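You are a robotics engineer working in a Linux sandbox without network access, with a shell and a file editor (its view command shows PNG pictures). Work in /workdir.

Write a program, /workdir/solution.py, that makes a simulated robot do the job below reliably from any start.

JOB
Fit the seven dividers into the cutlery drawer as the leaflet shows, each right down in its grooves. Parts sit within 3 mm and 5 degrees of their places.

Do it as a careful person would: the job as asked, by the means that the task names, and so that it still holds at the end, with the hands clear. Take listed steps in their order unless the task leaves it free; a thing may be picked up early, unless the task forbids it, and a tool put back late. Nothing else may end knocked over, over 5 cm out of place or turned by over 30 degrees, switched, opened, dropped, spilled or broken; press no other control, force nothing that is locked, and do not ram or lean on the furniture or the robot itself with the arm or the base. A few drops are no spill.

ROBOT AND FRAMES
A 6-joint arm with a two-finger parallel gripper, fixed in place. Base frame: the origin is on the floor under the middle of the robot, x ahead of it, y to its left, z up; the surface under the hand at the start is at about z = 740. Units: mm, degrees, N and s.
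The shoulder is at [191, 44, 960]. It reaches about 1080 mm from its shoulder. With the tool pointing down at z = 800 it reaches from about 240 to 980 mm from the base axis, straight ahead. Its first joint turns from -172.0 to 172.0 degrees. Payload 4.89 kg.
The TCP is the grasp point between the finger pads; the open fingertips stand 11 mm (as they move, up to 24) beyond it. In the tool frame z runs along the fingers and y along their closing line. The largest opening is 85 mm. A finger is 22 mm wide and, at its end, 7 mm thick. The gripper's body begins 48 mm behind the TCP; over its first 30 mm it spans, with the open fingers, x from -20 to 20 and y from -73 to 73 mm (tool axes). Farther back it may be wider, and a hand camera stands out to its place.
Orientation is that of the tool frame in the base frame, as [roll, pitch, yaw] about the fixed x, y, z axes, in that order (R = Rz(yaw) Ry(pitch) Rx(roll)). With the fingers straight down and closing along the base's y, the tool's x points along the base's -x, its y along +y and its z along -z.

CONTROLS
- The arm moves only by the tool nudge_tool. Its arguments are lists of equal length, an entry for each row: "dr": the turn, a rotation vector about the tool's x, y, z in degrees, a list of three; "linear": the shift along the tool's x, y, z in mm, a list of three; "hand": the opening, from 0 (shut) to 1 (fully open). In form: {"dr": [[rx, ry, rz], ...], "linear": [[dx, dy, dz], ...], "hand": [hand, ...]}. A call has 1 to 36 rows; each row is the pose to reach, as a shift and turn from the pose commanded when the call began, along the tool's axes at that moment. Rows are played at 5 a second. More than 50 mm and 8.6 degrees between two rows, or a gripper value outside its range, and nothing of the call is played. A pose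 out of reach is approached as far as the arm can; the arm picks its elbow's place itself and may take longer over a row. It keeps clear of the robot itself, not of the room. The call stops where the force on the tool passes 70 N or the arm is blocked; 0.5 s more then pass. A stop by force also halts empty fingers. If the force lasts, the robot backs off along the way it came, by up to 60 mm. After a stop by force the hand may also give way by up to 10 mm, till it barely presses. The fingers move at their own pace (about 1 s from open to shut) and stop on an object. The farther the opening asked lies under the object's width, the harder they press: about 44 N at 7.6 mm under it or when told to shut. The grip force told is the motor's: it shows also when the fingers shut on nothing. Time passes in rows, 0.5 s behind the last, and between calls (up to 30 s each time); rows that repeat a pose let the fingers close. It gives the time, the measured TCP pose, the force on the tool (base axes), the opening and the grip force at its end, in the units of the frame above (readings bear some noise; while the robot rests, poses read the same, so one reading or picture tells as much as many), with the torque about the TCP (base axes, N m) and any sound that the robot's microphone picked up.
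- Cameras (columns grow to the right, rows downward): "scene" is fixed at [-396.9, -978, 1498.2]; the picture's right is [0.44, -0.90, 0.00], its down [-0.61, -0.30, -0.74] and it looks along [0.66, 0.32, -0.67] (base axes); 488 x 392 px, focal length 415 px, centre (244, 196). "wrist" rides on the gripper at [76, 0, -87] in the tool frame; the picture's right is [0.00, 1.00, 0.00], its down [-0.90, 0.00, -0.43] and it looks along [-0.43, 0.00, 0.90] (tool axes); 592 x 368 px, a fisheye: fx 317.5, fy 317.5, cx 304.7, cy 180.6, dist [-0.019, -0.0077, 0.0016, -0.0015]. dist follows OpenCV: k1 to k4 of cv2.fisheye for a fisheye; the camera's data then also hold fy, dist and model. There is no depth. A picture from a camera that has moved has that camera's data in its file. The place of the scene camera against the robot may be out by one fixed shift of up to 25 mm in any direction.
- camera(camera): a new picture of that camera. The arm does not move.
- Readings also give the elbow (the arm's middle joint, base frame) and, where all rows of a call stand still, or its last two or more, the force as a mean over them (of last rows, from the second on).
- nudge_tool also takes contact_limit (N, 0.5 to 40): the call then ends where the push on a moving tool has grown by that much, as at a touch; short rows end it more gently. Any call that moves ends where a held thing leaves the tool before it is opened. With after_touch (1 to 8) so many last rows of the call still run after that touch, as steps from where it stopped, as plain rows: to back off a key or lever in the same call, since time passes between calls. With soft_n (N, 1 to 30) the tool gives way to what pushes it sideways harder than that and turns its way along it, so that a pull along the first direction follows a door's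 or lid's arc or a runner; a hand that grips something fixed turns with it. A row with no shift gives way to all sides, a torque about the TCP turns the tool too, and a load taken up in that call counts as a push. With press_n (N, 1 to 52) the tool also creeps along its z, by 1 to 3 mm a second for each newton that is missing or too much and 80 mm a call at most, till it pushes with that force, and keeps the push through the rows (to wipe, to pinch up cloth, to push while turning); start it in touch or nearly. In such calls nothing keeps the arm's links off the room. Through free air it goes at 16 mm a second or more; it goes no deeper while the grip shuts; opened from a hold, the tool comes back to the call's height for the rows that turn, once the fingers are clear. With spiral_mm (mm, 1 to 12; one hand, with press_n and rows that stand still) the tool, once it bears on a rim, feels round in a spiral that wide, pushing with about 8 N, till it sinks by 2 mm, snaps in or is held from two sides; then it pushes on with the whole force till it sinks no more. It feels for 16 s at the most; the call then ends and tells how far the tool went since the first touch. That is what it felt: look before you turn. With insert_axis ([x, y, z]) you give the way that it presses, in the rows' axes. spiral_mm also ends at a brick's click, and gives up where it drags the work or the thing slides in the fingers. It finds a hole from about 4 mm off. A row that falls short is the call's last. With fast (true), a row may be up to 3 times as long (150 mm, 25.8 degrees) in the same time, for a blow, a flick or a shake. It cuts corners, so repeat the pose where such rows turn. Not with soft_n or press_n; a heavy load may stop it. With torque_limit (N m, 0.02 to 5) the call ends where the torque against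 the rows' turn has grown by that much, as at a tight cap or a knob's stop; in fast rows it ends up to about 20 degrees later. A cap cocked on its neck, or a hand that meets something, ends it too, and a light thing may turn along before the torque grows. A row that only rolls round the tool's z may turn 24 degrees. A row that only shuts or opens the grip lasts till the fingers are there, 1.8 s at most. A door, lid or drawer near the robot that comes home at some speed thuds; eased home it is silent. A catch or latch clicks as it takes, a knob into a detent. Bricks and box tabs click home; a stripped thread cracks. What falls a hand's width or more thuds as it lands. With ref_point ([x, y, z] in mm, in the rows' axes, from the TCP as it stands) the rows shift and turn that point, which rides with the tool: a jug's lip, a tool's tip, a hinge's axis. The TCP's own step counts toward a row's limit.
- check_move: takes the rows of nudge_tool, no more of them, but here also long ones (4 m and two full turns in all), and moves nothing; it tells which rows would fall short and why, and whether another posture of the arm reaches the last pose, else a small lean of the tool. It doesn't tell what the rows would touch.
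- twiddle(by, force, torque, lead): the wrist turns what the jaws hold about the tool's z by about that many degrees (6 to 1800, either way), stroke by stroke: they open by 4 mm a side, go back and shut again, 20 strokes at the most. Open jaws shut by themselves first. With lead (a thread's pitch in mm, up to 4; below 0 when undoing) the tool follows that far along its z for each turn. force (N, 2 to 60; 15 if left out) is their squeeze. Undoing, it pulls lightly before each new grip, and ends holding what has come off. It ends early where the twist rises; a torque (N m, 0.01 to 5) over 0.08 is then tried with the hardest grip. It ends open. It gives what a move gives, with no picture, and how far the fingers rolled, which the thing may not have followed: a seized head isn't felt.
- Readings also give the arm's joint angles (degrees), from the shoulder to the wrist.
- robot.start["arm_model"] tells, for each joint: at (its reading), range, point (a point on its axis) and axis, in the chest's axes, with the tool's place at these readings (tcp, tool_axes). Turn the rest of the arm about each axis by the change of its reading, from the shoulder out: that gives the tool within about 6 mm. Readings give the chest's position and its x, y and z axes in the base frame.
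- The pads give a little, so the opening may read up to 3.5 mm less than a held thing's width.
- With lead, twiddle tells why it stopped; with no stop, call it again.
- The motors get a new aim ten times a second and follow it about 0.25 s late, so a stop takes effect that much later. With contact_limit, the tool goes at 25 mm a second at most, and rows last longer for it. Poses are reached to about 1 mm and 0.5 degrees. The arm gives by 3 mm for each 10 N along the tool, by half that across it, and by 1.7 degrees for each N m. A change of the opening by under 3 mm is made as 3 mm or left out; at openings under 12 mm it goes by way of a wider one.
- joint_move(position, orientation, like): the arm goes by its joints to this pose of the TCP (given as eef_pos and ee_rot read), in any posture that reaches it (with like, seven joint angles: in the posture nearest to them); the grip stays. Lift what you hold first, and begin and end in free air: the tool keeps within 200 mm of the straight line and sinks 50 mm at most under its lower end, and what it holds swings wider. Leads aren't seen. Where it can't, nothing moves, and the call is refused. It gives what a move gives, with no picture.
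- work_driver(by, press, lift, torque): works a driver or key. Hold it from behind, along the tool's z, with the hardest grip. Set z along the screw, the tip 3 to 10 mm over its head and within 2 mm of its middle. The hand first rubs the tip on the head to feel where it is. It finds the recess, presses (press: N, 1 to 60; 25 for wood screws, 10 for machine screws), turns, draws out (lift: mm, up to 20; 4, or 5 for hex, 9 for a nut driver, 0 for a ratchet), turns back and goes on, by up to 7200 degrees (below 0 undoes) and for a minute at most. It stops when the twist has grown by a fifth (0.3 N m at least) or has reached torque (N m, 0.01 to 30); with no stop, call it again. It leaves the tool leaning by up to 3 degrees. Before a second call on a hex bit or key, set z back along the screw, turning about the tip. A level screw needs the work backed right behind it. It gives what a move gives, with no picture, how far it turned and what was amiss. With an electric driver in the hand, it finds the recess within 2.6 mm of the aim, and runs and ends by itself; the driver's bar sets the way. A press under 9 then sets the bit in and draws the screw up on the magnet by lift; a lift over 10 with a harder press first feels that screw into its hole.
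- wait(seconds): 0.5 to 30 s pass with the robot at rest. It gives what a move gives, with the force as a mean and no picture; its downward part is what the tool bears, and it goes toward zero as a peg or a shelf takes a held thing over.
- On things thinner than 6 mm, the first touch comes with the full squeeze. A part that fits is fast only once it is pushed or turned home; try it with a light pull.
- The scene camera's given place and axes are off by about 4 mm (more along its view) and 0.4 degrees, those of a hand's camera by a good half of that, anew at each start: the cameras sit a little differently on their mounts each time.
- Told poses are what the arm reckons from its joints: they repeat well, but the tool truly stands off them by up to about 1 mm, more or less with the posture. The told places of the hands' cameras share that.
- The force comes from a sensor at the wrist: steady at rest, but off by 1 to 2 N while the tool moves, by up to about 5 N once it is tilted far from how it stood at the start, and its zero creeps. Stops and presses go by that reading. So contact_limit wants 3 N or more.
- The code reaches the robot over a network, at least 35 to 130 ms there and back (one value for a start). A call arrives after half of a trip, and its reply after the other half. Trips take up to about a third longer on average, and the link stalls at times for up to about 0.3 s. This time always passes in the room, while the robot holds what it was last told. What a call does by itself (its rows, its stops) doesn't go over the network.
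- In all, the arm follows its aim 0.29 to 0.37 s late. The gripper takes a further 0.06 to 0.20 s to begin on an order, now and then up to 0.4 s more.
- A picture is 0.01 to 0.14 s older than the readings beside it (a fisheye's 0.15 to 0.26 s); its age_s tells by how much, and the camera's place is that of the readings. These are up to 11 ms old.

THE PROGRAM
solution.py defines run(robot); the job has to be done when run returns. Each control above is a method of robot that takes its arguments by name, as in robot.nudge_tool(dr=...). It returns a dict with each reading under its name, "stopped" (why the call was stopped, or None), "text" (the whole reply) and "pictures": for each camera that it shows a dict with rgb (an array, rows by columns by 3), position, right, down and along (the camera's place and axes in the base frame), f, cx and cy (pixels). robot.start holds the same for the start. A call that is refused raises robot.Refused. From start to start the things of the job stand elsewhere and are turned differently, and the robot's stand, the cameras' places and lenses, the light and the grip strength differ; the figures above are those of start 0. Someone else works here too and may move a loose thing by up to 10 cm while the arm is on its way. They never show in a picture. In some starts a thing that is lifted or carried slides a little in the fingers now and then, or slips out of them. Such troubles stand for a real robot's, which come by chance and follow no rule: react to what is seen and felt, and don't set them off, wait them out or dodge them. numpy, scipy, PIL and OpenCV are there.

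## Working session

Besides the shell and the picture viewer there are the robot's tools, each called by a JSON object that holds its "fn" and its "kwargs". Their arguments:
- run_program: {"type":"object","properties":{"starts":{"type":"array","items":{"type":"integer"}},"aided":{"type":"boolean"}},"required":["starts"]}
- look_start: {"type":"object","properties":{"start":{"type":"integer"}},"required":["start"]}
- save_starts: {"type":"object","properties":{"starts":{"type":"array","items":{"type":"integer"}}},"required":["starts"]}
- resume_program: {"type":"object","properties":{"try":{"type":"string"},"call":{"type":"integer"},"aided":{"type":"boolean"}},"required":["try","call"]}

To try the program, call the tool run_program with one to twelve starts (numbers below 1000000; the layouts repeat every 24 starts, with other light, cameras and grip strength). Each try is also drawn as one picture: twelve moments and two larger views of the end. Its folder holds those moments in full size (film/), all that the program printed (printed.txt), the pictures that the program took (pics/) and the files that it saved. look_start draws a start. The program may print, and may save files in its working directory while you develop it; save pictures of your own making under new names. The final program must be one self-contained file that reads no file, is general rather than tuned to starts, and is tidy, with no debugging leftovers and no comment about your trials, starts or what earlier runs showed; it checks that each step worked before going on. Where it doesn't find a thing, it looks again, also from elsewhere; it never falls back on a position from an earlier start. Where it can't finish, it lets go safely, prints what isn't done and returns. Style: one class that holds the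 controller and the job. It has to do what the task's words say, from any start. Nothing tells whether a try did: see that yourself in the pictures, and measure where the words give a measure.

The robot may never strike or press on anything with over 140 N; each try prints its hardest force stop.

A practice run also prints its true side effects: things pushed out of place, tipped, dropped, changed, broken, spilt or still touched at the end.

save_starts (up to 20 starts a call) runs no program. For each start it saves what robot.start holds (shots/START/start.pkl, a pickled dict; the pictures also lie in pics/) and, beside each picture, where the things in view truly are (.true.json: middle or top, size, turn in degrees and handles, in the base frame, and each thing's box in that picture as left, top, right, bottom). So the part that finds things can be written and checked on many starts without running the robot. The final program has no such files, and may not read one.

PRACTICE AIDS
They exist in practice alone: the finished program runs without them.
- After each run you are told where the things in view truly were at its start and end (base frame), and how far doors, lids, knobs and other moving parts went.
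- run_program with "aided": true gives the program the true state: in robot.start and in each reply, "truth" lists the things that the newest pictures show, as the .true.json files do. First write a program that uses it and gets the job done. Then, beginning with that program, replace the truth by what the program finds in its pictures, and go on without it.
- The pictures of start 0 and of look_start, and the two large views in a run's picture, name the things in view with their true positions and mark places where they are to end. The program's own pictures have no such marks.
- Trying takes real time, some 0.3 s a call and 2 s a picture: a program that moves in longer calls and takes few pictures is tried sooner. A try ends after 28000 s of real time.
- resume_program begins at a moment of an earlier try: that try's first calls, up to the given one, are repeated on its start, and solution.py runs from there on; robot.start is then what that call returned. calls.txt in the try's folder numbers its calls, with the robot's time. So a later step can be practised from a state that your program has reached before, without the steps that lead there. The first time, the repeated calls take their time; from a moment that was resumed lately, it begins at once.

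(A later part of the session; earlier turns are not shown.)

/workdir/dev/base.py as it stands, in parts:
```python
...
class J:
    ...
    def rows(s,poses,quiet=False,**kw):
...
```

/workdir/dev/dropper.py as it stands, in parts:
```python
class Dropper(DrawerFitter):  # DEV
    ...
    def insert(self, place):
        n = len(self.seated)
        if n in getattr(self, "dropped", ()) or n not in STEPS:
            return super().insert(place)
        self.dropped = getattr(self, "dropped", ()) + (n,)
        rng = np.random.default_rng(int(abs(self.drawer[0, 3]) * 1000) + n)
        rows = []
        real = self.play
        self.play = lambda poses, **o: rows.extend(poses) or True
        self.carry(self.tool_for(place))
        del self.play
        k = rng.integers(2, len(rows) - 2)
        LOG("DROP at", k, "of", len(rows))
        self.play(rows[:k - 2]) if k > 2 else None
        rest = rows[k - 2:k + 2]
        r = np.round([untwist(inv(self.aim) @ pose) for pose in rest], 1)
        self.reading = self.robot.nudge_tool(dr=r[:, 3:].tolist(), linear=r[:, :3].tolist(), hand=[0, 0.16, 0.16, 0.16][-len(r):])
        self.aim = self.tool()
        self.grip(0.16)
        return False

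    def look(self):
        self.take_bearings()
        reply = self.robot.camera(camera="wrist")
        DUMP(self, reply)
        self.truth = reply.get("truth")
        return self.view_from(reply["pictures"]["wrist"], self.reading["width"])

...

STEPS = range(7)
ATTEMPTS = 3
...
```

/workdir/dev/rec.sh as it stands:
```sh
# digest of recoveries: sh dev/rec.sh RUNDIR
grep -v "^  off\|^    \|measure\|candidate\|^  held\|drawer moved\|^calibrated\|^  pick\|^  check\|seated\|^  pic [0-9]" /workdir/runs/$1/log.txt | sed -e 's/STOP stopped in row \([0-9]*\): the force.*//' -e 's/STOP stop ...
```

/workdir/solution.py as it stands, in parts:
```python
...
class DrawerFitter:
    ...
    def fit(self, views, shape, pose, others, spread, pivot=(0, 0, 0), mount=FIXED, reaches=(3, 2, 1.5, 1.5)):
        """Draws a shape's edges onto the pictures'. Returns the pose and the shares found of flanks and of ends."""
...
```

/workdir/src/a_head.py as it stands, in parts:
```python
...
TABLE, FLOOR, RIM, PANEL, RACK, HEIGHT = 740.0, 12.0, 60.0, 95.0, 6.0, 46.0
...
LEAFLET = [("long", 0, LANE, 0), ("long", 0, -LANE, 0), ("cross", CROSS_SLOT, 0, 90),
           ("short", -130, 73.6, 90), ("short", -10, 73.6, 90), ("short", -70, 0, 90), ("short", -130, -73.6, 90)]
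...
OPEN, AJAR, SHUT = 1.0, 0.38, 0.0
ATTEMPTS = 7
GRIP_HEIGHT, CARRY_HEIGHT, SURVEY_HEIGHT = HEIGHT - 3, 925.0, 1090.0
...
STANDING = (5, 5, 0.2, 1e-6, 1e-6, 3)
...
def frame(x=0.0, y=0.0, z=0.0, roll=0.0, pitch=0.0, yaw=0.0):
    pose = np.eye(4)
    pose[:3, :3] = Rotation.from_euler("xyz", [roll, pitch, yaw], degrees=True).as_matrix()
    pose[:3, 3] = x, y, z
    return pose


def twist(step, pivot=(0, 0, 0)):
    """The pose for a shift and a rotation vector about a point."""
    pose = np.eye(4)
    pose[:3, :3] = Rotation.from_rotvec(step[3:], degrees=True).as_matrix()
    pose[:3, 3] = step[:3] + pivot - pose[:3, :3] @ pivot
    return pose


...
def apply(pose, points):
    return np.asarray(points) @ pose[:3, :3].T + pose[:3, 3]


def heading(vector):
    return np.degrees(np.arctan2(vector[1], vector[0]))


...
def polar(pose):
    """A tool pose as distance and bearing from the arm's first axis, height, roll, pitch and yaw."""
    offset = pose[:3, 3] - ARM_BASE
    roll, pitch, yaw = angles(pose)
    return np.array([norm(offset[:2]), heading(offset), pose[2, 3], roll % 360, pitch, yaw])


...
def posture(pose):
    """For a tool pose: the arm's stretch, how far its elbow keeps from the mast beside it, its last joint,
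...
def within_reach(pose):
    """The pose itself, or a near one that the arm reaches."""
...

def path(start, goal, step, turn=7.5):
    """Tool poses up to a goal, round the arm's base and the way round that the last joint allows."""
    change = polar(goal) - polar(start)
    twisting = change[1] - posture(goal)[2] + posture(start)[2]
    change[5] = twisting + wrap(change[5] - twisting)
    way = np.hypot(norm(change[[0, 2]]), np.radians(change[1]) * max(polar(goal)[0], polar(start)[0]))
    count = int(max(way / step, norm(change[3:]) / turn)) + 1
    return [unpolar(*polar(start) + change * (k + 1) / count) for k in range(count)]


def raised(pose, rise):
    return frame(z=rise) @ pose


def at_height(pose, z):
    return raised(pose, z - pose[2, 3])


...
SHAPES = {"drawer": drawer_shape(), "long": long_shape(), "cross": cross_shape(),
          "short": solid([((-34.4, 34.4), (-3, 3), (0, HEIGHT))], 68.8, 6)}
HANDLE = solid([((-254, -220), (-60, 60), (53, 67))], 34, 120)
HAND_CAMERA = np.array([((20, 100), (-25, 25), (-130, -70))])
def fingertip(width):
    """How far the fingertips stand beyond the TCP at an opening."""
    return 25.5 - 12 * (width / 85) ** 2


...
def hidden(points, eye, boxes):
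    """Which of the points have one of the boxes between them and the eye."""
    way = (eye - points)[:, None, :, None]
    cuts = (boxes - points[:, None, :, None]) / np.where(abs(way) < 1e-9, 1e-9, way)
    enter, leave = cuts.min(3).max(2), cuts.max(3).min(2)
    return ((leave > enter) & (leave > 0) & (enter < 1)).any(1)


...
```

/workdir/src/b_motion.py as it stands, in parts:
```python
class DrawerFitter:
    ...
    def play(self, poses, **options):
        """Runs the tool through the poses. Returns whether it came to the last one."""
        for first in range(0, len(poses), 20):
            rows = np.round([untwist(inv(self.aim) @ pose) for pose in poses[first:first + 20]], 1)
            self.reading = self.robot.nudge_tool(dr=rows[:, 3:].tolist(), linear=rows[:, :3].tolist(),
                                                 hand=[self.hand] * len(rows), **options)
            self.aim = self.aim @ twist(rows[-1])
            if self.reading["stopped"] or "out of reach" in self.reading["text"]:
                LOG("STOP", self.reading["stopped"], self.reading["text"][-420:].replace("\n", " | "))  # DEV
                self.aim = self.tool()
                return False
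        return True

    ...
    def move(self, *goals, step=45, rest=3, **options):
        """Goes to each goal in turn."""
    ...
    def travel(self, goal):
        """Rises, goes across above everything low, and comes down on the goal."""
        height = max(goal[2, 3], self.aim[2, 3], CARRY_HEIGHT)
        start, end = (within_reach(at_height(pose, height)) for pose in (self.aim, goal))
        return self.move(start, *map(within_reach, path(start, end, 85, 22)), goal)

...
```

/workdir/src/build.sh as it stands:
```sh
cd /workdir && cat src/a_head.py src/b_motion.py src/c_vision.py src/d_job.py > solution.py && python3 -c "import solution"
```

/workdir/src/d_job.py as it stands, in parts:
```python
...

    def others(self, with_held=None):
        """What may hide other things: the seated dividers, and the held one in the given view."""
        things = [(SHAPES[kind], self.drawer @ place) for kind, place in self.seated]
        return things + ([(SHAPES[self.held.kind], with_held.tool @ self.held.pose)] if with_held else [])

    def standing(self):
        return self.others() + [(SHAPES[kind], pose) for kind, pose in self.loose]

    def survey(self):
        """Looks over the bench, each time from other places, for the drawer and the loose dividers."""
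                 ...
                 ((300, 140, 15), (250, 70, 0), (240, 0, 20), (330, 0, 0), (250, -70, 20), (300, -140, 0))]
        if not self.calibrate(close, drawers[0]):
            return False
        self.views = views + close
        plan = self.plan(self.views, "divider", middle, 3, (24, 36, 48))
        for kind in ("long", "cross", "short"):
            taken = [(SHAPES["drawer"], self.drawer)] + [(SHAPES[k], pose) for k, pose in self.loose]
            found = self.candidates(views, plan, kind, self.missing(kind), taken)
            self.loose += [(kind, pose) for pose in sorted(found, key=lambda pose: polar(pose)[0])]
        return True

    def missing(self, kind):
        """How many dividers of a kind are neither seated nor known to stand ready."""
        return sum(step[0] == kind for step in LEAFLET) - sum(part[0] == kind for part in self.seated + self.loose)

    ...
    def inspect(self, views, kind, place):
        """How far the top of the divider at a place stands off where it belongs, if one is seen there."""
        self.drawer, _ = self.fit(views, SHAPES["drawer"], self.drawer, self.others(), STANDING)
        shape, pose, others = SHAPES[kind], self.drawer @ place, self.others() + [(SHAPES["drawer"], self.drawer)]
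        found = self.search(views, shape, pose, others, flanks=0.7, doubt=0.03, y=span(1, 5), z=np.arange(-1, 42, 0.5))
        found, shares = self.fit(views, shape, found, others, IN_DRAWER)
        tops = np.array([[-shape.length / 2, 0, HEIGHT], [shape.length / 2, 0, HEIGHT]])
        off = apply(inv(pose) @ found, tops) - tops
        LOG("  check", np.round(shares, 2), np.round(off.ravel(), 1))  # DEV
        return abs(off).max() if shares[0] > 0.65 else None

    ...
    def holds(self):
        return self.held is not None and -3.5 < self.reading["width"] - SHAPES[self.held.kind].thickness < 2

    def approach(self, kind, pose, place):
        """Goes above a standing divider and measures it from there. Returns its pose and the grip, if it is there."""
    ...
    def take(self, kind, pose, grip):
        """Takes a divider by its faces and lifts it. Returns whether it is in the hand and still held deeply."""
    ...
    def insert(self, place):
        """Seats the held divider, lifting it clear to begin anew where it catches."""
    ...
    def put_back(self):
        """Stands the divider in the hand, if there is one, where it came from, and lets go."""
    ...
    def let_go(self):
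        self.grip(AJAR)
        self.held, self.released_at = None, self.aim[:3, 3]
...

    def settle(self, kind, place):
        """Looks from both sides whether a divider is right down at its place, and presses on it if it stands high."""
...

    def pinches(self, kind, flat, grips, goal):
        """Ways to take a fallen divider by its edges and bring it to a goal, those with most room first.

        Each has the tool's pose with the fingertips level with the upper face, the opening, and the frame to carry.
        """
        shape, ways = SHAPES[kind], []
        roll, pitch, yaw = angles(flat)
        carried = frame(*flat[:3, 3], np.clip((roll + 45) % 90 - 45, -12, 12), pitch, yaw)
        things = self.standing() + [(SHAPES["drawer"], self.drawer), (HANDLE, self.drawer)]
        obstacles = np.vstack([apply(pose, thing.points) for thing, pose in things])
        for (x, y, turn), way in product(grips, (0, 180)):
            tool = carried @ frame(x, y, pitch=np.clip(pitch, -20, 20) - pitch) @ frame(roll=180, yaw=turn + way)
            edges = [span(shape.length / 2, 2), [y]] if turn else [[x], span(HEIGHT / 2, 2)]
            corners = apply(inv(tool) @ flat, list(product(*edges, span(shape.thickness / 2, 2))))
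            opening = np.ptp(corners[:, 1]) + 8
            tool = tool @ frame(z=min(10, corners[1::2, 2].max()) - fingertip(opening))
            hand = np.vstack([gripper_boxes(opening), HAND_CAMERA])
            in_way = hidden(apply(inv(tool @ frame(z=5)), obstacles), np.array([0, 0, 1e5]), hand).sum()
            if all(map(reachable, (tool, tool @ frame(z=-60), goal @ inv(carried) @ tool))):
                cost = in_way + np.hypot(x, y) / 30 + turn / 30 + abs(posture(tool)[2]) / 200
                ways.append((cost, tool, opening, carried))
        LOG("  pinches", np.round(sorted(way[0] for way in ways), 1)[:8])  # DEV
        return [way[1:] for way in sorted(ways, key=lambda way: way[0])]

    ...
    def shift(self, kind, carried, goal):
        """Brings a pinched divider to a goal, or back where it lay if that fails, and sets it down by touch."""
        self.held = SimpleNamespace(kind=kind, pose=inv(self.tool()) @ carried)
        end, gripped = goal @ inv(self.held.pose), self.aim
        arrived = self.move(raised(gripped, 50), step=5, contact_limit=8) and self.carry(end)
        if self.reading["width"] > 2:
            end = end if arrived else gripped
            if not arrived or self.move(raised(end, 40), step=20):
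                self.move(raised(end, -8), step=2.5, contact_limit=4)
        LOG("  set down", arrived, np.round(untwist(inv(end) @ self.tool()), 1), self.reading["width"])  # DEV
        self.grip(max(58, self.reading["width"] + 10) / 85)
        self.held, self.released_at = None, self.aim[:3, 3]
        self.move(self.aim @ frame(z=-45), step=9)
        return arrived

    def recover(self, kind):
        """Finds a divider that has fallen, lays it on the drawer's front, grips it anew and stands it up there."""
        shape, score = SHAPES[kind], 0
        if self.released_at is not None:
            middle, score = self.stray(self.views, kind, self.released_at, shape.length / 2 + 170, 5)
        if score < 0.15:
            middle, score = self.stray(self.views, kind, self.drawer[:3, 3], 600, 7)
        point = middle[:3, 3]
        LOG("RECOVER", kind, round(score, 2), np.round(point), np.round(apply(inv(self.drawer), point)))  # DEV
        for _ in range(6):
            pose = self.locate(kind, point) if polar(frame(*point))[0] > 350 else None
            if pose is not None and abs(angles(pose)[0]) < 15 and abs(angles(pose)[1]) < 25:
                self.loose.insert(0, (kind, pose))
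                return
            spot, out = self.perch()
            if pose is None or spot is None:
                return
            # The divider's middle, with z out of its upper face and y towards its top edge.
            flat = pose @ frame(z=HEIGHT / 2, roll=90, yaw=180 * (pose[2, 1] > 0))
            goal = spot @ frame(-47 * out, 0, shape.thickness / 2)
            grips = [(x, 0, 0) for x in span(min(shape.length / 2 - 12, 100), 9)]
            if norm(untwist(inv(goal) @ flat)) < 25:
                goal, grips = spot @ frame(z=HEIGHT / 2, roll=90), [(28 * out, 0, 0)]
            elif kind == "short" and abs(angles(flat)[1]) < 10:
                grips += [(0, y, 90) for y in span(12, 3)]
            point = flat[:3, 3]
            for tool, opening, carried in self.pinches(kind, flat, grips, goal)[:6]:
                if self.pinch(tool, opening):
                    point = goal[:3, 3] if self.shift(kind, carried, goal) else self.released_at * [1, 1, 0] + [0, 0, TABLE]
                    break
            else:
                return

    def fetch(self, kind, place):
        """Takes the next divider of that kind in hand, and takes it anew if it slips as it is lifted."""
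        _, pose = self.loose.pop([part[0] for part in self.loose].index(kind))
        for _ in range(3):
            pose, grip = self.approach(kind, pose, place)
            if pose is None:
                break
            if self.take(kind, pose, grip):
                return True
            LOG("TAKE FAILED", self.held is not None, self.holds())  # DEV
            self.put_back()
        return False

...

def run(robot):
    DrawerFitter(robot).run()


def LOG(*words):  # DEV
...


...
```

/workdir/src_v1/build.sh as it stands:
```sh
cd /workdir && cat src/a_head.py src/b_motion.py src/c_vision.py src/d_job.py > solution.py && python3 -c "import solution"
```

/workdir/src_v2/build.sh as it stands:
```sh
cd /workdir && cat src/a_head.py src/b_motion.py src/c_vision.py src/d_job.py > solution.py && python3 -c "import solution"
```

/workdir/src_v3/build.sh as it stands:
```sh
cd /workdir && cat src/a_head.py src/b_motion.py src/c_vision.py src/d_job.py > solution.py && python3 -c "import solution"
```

View /tmp/a.png

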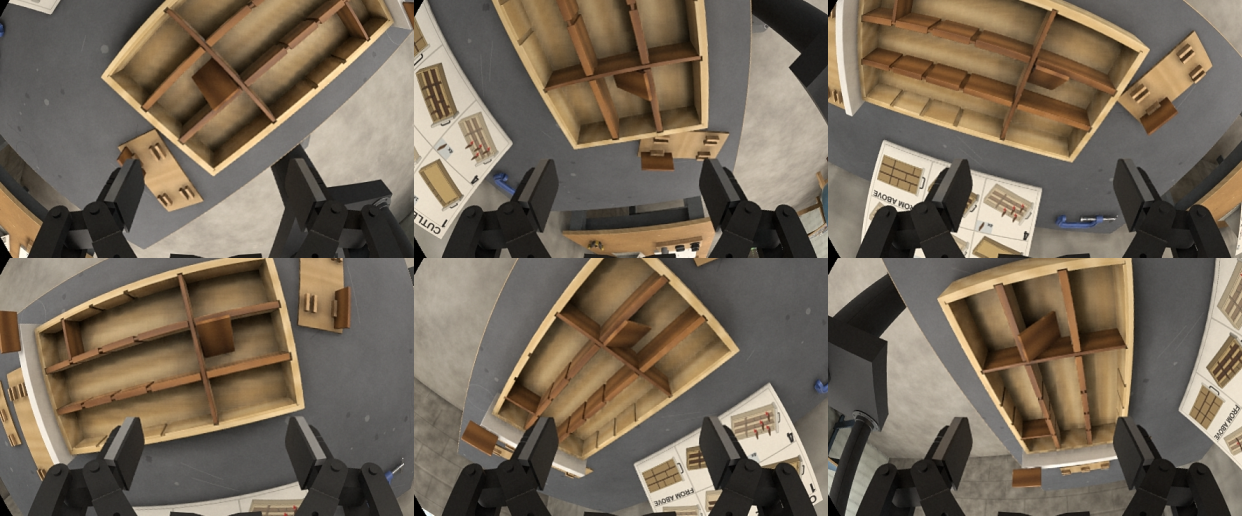

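```bash
cd /workdir && python3 - <<'E'
d=open('src/d_job.py').read()
def rep(old,new):
    global d
    assert old in d, old
    d=d.replace(old,new)
rep('''    def others(self, with_held=None):
        """What may hide other things: the seated dividers, and the held one in the given view."""
        things = [(SHAPES[kind], self.drawer @ place) for kind, place in self.seated]
''','''    def others(self, with_held=None, apart_from=None):
        """What may hide other things: the seated dividers, and the held one in the given view."""
        things = [(SHAPES[kind], self.drawer @ place) for kind, place in self.seated if place is not apart_from]
''')
rep('''    def standing(self):
''','''    def standing(self):
        """All dividers whose places are known."""
''')
rep('''            self.loose += [(kind, pose) for pose in sorted(found, key=lambda pose: polar(pose)[0])]
''','''            # One that stands where the hand last let go may stand awry; it is left for a closer look.
            found = [pose for pose in found if self.released_at is None or
                     (abs(apply(inv(pose), self.released_at)[:2]) > [SHAPES[kind].length / 2, 22]).any()]
            self.loose += [(kind, pose) for pose in sorted(found, key=lambda pose: polar(pose)[0])]
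''')
rep('''        self.drawer, _ = self.fit(views, SHAPES["drawer"], self.drawer, self.others(), STANDING)
        shape, pose, others = SHAPES[kind], self.drawer @ place, self.others() + [(SHAPES["drawer"], self.drawer)]
''','''        self.drawer, _ = self.fit(views, SHAPES["drawer"], self.drawer, self.others(), STANDING)
        shape, pose = SHAPES[kind], self.drawer @ place
        others = self.others(apart_from=place) + [(SHAPES["drawer"], self.drawer)]
''')
rep('''        things = self.standing() + [(SHAPES["drawer"], self.drawer), (HANDLE, self.drawer)]
        obstacles = np.vstack([apply(pose, thing.points) for thing, pose in things])
''','')
rep('''            in_way = hidden(apply(inv(tool @ frame(z=5)), obstacles), np''','''            in_way = hidden(apply(inv(tool @ frame(z=5)), self.obstacles()), np''')
rep('''    def pinches(self''','''    def obstacles(self):
        things = self.standing() + [(SHAPES["drawer"], self.drawer), (HANDLE, self.drawer)]
        return np.vstack([apply(pose, shape.points) for shape, pose in things])

    def pinches(self''')
rep('''    def recover(self, kind):
        """Finds a divider that has fallen, lays it on the drawer's front, grips it anew and stands it up there."""
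''','''    def drag(self, point):
        """Sets the shut fingertips on a divider that leaves them no room, and slides it away from what is near."""
        offsets = point - self.obstacles()
        away = (offsets / norm(offsets, axis=1, keepdims=True) ** 5).sum(0) * [1, 1, 0]
        tool = min((frame(*point, roll=180, yaw=heading(away) + way) for way in (0, 180)),
                   key=lambda tool: abs(posture(tool)[2]))
        self.hand = SHUT
        LOG("  drag", np.round(self.drawer[:3, :3].T @ away / norm(away), 2))  # DEV
        if self.travel(raised(tool, 90)):
            self.move(raised(tool, fingertip(0) - 3), step=2.5, contact_limit=3)
            self.move(frame(*18 * away / norm(away)) @ raised(self.aim, -1), step=3, contact_limit=8)
            self.move(raised(self.aim, 60), step=12)

    def recover(self, kind):
        """Finds a divider that has fallen, lays it on the drawer's front, grips it anew and stands it up there.

        Returns whether it then stands ready.
        """
''')
rep('''                self.loose.insert(0, (kind, pose))
                return
''','''                self.loose.insert(0, (kind, pose))
                return True
''')
rep('''            if pose is None or spot is None:
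                return
''','''            if pose is None or spot is None:
                break
''')
rep('''                    point = goal[:3, 3] if self.shift(kind, carried, goal) else self.released_at * [1, 1, 0] + [0, 0, TABLE]
                    break
            else:
                return
''','''                    if not self.shift(kind, carried, goal):
                        return False
                    point = goal[:3, 3]
                    break
            else:
                self.drag(point)
        return False
''')
old=d[d.index('    def fetch(self'):d.index('def run(robot)')]
new='''    # The job

    def fetch(self, kind, place):
        """Takes the next divider of that kind in hand, and takes it anew if it slips as it is lifted."""
        _, pose = self.loose.pop([part[0] for part in self.loose].index(kind))
        for _ in range(3):
            pose, grip = self.approach(kind, pose, place)
            if pose is None:
                break
            if self.take(kind, pose, grip):
                return True
            LOG("TAKE FAILED", self.held is not None, self.holds())  # DEV
            self.put_back()
        return False

    def fit_divider(self, kind, place):
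        """Fetches a divider and seats it. Wherever a step fails, it looks round and begins anew."""
        for _ in range(ATTEMPTS):
            if not self.missing(kind) or self.recover(kind):
                if self.fetch(kind, place) and self.insert(place):
                    self.let_go()
                    if self.settle(kind, place):
                        return True
                else:
                    self.put_back()
            LOG("AGAIN")  # DEV
            if self.survey() and self.settle(kind, place):
                return True
        return False

    def run(self):
        if any(self.survey() for _ in range(4)):
            for kind, place in STEPS:
                LOG("=====", kind, place[:2, 3], self.reading["clock"])  # DEV
                if not self.fit_divider(kind, place):
                    break
                self.seated.append((kind, place))
            LOG("===== final check", self.reading["clock"])  # DEV
            self.seated = [step for step in self.seated if self.settle(*step)]
        else:
            print("The drawer was not found.")
        self.hand = OPEN
        self.travel(within_reach(at_height(self.aim, SURVEY_HEIGHT)))
        for number, (kind, place) in enumerate(STEPS, 1):
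            if not any(place is done for _, done in self.seated):
                print(f"Not done: divider {number} of {len(STEPS)}, a {kind} one, is not seen right down in its grooves.")


'''
d=d.replace(old,new)
rep("sum(step[0] == kind for step in LEAFLET)","sum(step[0] == kind for step in STEPS)")
open('src/d_job.py','w').write(d)
a=open('src/a_head.py').read()
a=a.replace('''HANDLE = solid''','''STEPS = [(kind, frame(x, y, FLOOR, yaw=turn)) for kind, x, y, turn in LEAFLET]
HANDLE = solid''')
a=a.replace("def path(start, goal, step, turn=7.5):","def path(start, goal, step, turn=7.2):")
open('src/a_head.py','w').write(a)
b=open('src/b_motion.py').read()
old=b[b.index("            self.reading = self.robot.nudge_tool"):b.index("            self.aim = self.aim @ twist(rows[-1])")]
b=b.replace(old,'''            try:
                self.reading = self.robot.nudge_tool(dr=rows[:, 3:].tolist(), linear=rows[:, :3].tolist(),
                                                     hand=[self.hand] * len(rows), **options)
            except self.robot.Refused as refusal:
                print("A move was refused:", refusal)
                return False
''')
open('src/b_motion.py','w').write(b)
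s=open('dev/dropper.py').read()
s=s.replace("n not in STEPS","n not in DROPS").replace("STEPS = range(7)","DROPS = (0, 2, 3, 4, 5, 6)")
s=s.replace("+ n)\n","+ n + 77)\n")
open('dev/dropper.py','w').write(s)
E
grep -n "self.grip(max" src/d_job.py; sed -i 's|self.grip(max(58, self.reading\["width"\] + 10) / 85)|self.grip(np.clip(self.reading["width"] + 10, 58, 85) / 85)|' src/d_job.py; sh src/build.sh; cat dev/dropper.py >> solution.py; python3 -c "import solution"
```

```text
381:        self.grip(max(58, self.reading["width"] + 10) / 85)
```

{"fn": "run_program", "kwargs": {"starts": [1,6,18,9], "aided": true}}

```text
start 1: the program ran to its end; ended at 1642 s after 727 calls; force stops 0; side effects: none; picture: runs/024_start1/film.png
truly, at the start (base frame, mm): cutlery drawer middle [254.0, -661.0, 787.0], turned -131.0 degrees; long divider middle [72.0, -890.0, 769.0], turned -45.0 degrees; long divider middle [38.0, -924.0, 769.0], turned -45.0 degrees; cross divider middle [-58.0, -984.0, 769.0], turned -167.0 degrees; short divider middle [542.0, -385.0, 769.0], turned -153.0 degrees; short divider middle [593.0, -483.0, 769.0], turned -153.0 degrees; short divider middle [494.0, -410.0, 769.0], turned -153.0 degrees; short divider middle [545.0, -508.0, 769.0], turned -153.0 degrees; divider rack middle [544.0, -447.0, 749.0], turned -153.0 degrees
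truly, at the end (base frame, mm): cutlery drawer middle [258.0, -658.0, 787.0], turned -130.0 degrees; long divider middle [268.0, -702.0, 775.0], turned -131.0 degrees; long divider middle [212.0, -654.0, 775.0], turned -130.0 degrees; cross divider middle [195.0, -731.0, 775.0], turned -130.0 degrees; short divider middle [381.0, -627.0, 775.0], turned -130.0 degrees; short divider middle [593.0, -483.0, 769.0], turned -153.0 degrees; short divider middle [511.0, -627.0, 763.0], turned -142.0 degrees; short divider middle [352.0, -652.0, 755.0], turned 51.0 degrees; divider rack middle [544.0, -447.0, 749.0], turned -153.0 degrees; leaflet middle [470.0, -909.0, 873.0], turned -144.0 degrees
Not done: divider 5 of 7, a short one, is not seen right down in its grooves.
Not done: divider 6 of 7, a short one, is not seen right down in its grooves.
Not done: divider 7 of 7, a short one, is not seen right down in its grooves.

start 6: the program ran to its end; ended at 2221 s after 879 calls; force stops 0; side effects: none; picture: runs/024_start6/film.png
truly, at the start (base frame, mm): cutlery drawer middle [245.0, -590.0, 787.0], turned -129.0 degrees; long divider middle [153.0, -889.0, 769.0], turned -44.0 degrees; long divider middle [120.0, -923.0, 769.0], turned -44.0 degrees; cross divider middle [12.0, -917.0, 769.0], turned -135.0 degrees; short divider middle [491.0, -318.0, 769.0], turned -123.0 degrees; short divider middle [583.0, -378.0, 769.0], turned -123.0 degrees; short divider middle [462.0, -363.0, 769.0], turned -123.0 degrees; short divider middle [554.0, -423.0, 769.0], turned -123.0 degrees; divider rack middle [12.0, -917.0, 749.0], turned -135.0 degrees; divider rack middle [136.0, -906.0, 749.0], turned -134.0 degrees
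truly, at the end (base frame, mm): cutlery drawer middle [245.0, -589.0, 787.0], turned -129.0 degrees; long divider middle [257.0, -633.0, 775.0], turned -129.0 degrees; long divider middle [200.0, -586.0, 775.0], turned -129.0 degrees; cross divider middle [184.0, -664.0, 775.0], turned -130.0 degrees; short divider middle [385.0, -540.0, 755.0], turned -129.0 degrees; short divider middle [583.0, -378.0, 769.0], turned -123.0 degrees; short divider middle [462.0, -363.0, 769.0], turned -123.0 degrees; short divider middle [554.0, -424.0, 769.0], turned -123.0 degrees; leaflet middle [507.0, -724.0, 873.0], turned -135.0 degrees
Not done: divider 4 of 7, a short one, is not seen right down in its grooves.
Not done: divider 5 of 7, a short one, is not seen right down in its grooves.
Not done: divider 6 of 7, a short one, is not seen right down in its grooves.
Not done: divider 7 of 7, a short one, is not seen right down in its grooves.

start 18: the program ran to its end; ended at 1230 s after 459 calls; force stops 0; side effects: none; picture: runs/024_start18/film.png
truly, at the start (base frame, mm): cutlery drawer middle [327.0, -580.0, 787.0], turned 66.0 degrees; long divider middle [131.0, -814.0, 769.0], turned -42.0 degrees; long divider middle [99.0, -849.0, 769.0], turned -42.0 degrees; cross divider middle [-25.0, -842.0, 769.0], turned -129.0 degrees; short divider middle [537.0, -288.0, 769.0], turned -124.0 degrees; short divider middle [629.0, -349.0, 769.0], turned -124.0 degrees; short divider middle [507.0, -333.0, 769.0], turned -124.0 degrees; short divider middle [599.0, -394.0, 769.0], turned -124.0 degrees; divider rack middle [568.0, -341.0, 749.0], turned -124.0 degrees
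truly, at the end (base frame, mm): cutlery drawer middle [327.0, -581.0, 787.0], turned 66.0 degrees; long divider middle [362.0, -355.0, 823.0], turned 156.0 degrees; long divider middle [99.0, -849.0, 769.0], turned -42.0 degrees; cross divider middle [-25.0, -842.0, 769.0], turned -129.0 degrees; short divider middle [537.0, -288.0, 769.0], turned -124.0 degrees; short divider middle [629.0, -349.0, 769.0], turned -124.0 degrees; short divider middle [507.0, -333.0, 769.0], turned -124.0 degrees; short divider middle [599.0, -394.0, 769.0], turned -124.0 degrees; leaflet middle [581.0, -865.0, 873.0], turned -140.0 degrees
Not done: divider 1 of 7, a long one, is not seen right down in its grooves.
Not done: divider 2 of 7, a long one, is not seen right down in its grooves.
Not done: divider 3 of 7, a cross one, is not seen right down in its grooves.
Not done: divider 4 of 7, a short one, is not seen right down in its grooves.
Not done: divider 5 of 7, a short one, is not seen right down in its grooves.
Not done: divider 6 of 7, a short one, is not seen right down in its grooves.
Not done: divider 7 of 7, a short one, is not seen right down in its grooves.

start 9: the program ran to its end; ended at 1650 s after 820 calls; force stops 0; side effects: none; picture: runs/024_start9/film.png
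truly, at the start (base frame, mm): cutlery drawer middle [283.0, -670.0, 787.0], turned -125.0 degrees; long divider middle [65.0, -870.0, 769.0], turned -51.0 degrees; long divider middle [28.0, -901.0, 769.0], turned -51.0 degrees; cross divider middle [-105.0, -917.0, 769.0], turned -141.0 degrees; short divider middle [500.0, -389.0, 769.0], turned -140.0 degrees; short divider middle [571.0, -472.0, 769.0], turned -140.0 degrees; short divider middle [459.0, -424.0, 769.0], turned -140.0 degrees; short divider middle [530.0, -507.0, 769.0], turned -140.0 degrees; divider rack middle [515.0, -448.0, 749.0], turned -140.0 degrees
truly, at the end (base frame, mm): cutlery drawer middle [283.0, -670.0, 787.0], turned -125.0 degrees; long divider middle [297.0, -713.0, 775.0], turned -125.0 degrees; long divider middle [238.0, -670.0, 775.0], turned -125.0 degrees; cross divider middle [226.0, -748.0, 775.0], turned -125.0 degrees; short divider middle [403.0, -628.0, 775.0], turned -125.0 degrees; short divider middle [283.0, -543.0, 775.0], turned -125.0 degrees; short divider middle [333.0, -726.0, 775.0], turned -125.0 degrees; short divider middle [308.0, -635.0, 775.0], turned -125.0 degrees; divider rack middle [514.0, -448.0, 749.0], turned -139.0 degrees
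```

```bash
cd /workdir; cat > dev/rec2.sh <<'E'
sh /workdir/dev/rec.sh $1 | grep -v "^ drawer\|^AGAIN\|^ located" | sed -e 's/ truth \[[^]]*\]/ T/' -e 's/ in drawer frame//' -e 's/\(pinches \[ *[0-9.]* [0-9.]*\).*/\1/' -e 's/\(pinched [0-9.]* [0-9]*\).*/\1/' -e 's/set down \(True\|False\) \[.*\]/down \1/' -e 's/RECOVER \([a-z]* [0-9.]*\) \[[^]]*\]/REC \1/' | awk '/pinch depth/{printf " %s", $3; next} /^ (pinch|down|drag)/{printf "%s", $0; next} {printf "\n%s", $0}'; echo
E
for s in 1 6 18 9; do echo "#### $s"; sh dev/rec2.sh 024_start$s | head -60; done
```

```text
#### 1

===== long [ 0. 36.67] 52.1
DROP at 8 of 21
REC long 0.69 [192. 1. 65.]
 T -75.0 90 [800.0, 810.0] [191. 0. 65.] pinches [0.1 0.8 13.4 pinched 45.9 54 down True 45.9
 T 139.0 90 [835.0, 845.0] [-209. -73. 100.] pinches [1.1 1.7 13.9 pinched 45.9 54 down True 45.9
 T 139.0 0 [835.0, 881.0] [-210. -116. 118.]
===== long [ 0. -36.67] 423.0
===== cross [70. 0.] 503.6
DROP at 6 of 19
REC cross 0.78 [310. 4. 11.]
 T -125.0 83 [740.0, 769.0] [310. 5. 15.] pinches [2.5 3.1 1.9 pinched 0.0 54 2.7 pinched 0.0 54 3.5 pinched 0.0 54 4.4 pinched 0.0 54 drag [1. 0.01 0. ]
STOP None 0.0] | width: 0.0 | grasp_force: 28.1 | joint angles: [-100.5, 84.4, 0.0, 1.2, 86.0, 90.0, 30.2] | elbow: [-10.0, -416.9
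 T -129.0 83 [740.0, 769.0] [301. 14. 14.] pinches [2.5 3.1 2.0 pinched 0.0 54 2.8 pinched 0.0 54 3.3 pinched 0.0 54 4.0 pinched 0.0 54 drag [1. 0.04 0. ]
STOP None -0.01] | width: 0.0 | grasp_force: 31.8 | joint angles: [-99.8, 83.6, 0.0, 4.2, 87.9, 89.7, 29.5] | elbow: [-4.9, -417.0
 T -127.0 84 [740.0, 768.0] [298. 22. 14.] pinches [1.7 2.4 10.7 pinched 45.9 54 down True 45.9
 T -134.0 90 [835.0, 841.0] [-209. -69. 98.] pinches [1.1 1.7 13.9 pinched 45.9 54 down True 45.9
 T -131.0 0 [835.0, 881.0] [-211. -116. 119.]
===== short [-130. 73.6] 1097.5
DROP at 9 of 16
===== short [-10. 73.6] 1257.3
DROP at 12 of 19
REC short 0.82 [-76. 70. 24.]
 T 50.0 90 [752.0, 758.0] [-75. 69. 15.] pinches [12.2 12.6 7.9 pinched 9.3 77 down False 0.0
REC short 0.73 [-86. 69. 25.]
 T 51.0 90 [752.0, 758.0] [-91. 67. 15.] pinches [12.2 12.6 -34.1 13.9 pinched 75.3 77 down False 75.3
===== final check 1612.2
#### 6

===== long [ 0. 36.67] 59.4
DROP at 21 of 24
===== long [ 0. -36.67] 171.7
===== cross [70. 0.] 240.4
DROP at 10 of 18
REC cross 0.63 [162. 22. 67.]
 T 141.0 90 [797.0, 806.0] [163. 21. 62.] pinches [0.3 0.6 4.6 pinched 46.1 54 down True 46.1
 T -132.0 90 [835.0, 841.0] [-211. -69. 98.] pinches [1.1 1.6 14.2 pinched 45.6 54 down True 45.6
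 T -130.0 0 [835.0, 881.0] [-210. -117. 118.]
===== short [-130. 73.6] 582.1
DROP at 13 of 17
REC short 0.79 [-161. 73. 38.]
 T -107.0 89 [752.0, 806.0] [-159. 73. 39.] pinches [13.7 14.3 -7.9 -7.1 -9.4 -10.0 -18.5 -18.4 drag [-0.03 1. -0. ]
 T -123.0 83 [752.0, 805.0] [-158. 73. 38.] pinches [10.9 11.5 -10.4 -10.3 -14.4 -14.2 -15.9 -17.2 drag [-0.07 1. -0. ]
 T -129.0 90 [752.0, 758.0] [-154. 77. 15.] pinches [37.5 37.8 -41.5 -41.9 -41.4 -41.5 -42.1 -41.6 drag [-0.39 0.92 -0. ]
 T -129.0 90 [752.0, 758.0] [-154. 77. 15.] pinches [34.8 35. -38.6 -38.1 -34.9 -38.3 -38.1 -39.1 drag [-0.42 0.91 -0. ]
 T -129.0 90 [752.0, 758.0] [-154. 77. 15.] pinches [40.5 40.7 -42.2 -42.6 -42.0 -42.4 -42.2 -42.3 drag [-0.39 0.92 -0. ]
 T -129.0 90 [752.0, 758.0] [-154. 77. 15.] pinches [39.7 40. -42.1 -42.0 -41.5 -41.9 -69.6 -70.0 drag [-0.39 0.92 -0. ]
REC short 0.75 [-154. 75. 17.]
 T -129.0 90 [752.0, 758.0] [-154. 77. 15.] pinches [37.7 38. -40.6 -41.0 -40.4 -40.9 -40.7 -41.3 drag [-0.4 0.92 -0. ]
 T -129.0 90 [752.0, 758.0] [-153. 77. 15.] pinches [39.7 40. -41.2 -41.2 -41.9 -40.6 -41.6 -41.5 drag [-0.4 0.92 -0. ]
 T -129.0 90 [752.0, 758.0] [-153. 77. 15.] pinches [40.5 40.7 -42.0 -42.3 -42.0 -42.4 -42.1 -42.2 drag [-0.4 0.92 -0. ]
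 T -129.0 90 [752.0, 758.0] [-153. 77. 15.] pinches [40.7 41. -42.2 -41.9 -42.0 -42.1 -69.3 -69.6 drag [-0.39 0.92 -0. ]
 T -129.0 90 [752.0, 758.0] [-153. 77. 15.] pinches [38.7 39. -41.4 -40.8 -41.8 -41.0 -41.8 -41.4 drag [-0.4 0.92 -0. ]
 T -129.0 90 [752.0, 758.0] [-153. 77. 15.] pinches [34.3 34.6 -41.1 -40.9 -40.3 -40.5 -40.7 -41.1 drag [-0.4 0.92 -0. ]
===== final check 2195.0
#### 18

===== long [ 0. 36.67] 51.6
DROP at 10 of 24
REC long 0.81 [-160. 60. 78.]
 T -3.0 143 [799.0, 842.0] [-159. 63. 81.] pinches [1.3 1.3 10.9 pinched 10.0 37 down True 10.0
 T -24.0 180 [800.0, 846.0] [195. 58. 83.] pinches [0.2 0.7 13.8 pinched 10.0 18 down True 10.0
 T -24.0 180 [800.0, 846.0] [195. 59. 83.] pinches [0.2 0.7 14.4 pinched 10.0 18 down True 10.0
 T 156.0 180 [800.0, 846.0] [195. 59. 83.] pinches [0.2 0.7 13.3 pinched 10.0 18 down True 10.0
 T -24.0 180 [800.0, 846.0] [195. 59. 83.] pinches [0.2 0.7 13.8 pinched 10.0 18 down True 10.0
 T 156.0 180 [800.0, 846.0] [195. 59. 83.] pinches [0.2 0.7 13.9 pinched 10.0 18 down True 10.0
REC long 0.6 [194. 62. 82.]
 T -24.0 180 [800.0, 846.0] [195. 59. 83.] pinches [0.2 0.7 14.3 pinched 10.0 18 down True 10.0
 T 156.0 180 [800.0, 846.0] [195. 60. 83.] pinches [0.2 0.7 13.9 pinched 10.0 18 down True 10.0
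 T 156.0 180 [800.0, 846.0] [196. 60. 83.] pinches [0.2 0.7 14.0 pinched 10.0 18 down True 10.0
 T -24.0 180 [800.0, 846.0] [195. 59. 83.] pinches [0.2 0.7 14.0 pinched 10.0 18 down True 10.0
 T 156.0 180 [800.0, 846.0] [194. 59. 83.] pinches [0.2 0.7 14.0 pinched 10.0 18 down True 10.0
 T -24.0 180 [800.0, 846.0] [195. 59. 83.] pinches [0.2 0.7 14.4 pinched 10.0 18 down True 10.0
===== final check 1226.6
#### 9

===== long [ 0. 36.67] 51.4
DROP at 15 of 19
REC long 0.63 [19. 32. 59.]
 T -119.0 8 [752.0, 849.0] [21. 32. 60.]
TAKE FAILED True True
PUT BACK
===== long [ 0. -36.67] 286.4
===== cross [70. 0.] 358.1
DROP at 9 of 20
REC cross 0.46 [ 82. -104. 39.]
 T -130.0 9 [740.0, 786.0] [212. -61. 23.]
===== short [-130. 73.6] 554.8
DROP at 4 of 15
===== short [-10. 73.6] 710.4
DROP at 4 of 19
===== short [-70. 0.] 870.3
DROP at 6 of 16
REC short 0.71 [-259. 223. 10.]
 T -29.0 90 [740.0, 746.0] [-260. 238. 3.] pinches [0.1 0.3 6.1 pinched 46.1 54 down True 46.1
 T -125.0 90 [835.0, 841.0] [-209. -71. 98.] pinches [0.2 0.4 14.0 pinched 45.5 54 down True 45.5
 T -125.0 90 [835.0, 841.0] [-212. -71. 98.] pinches [1.1 1.6 13.8 pinched 46.1 54 down True 46.1
 T -125.0 180 [835.0, 881.0] [-210. -114. 118.]
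===== short [-130. -73.6] 1267.1
DROP at 6 of 18
REC short 0.82 [-270. 148. 7.]
 T -83.0 102 [740.0, 755.0] [-271. 149. 7.] pinches [0.6 0.7 4.8 pinched 46.1 54 down True 46.1
 T -125.0 90 [835.0, 841.0] [-212. -69. 98.] pinches [1.1 1.6 14.1 pinched 46.1 54 down True 46.1
 T -125.0 180 [835.0, 881.0] [-211. -115. 118.]
TAKE FAILED True True
PUT BACK
===== final check 1603.0
```

```bash
cd /workdir && sh src/build.sh && wc -l solution.py src/*.py
```

```text
  1072 solution.py
   324 src/a_head.py
    73 src/b_motion.py
   172 src/c_vision.py
   503 src/d_job.py
  2144 total
```

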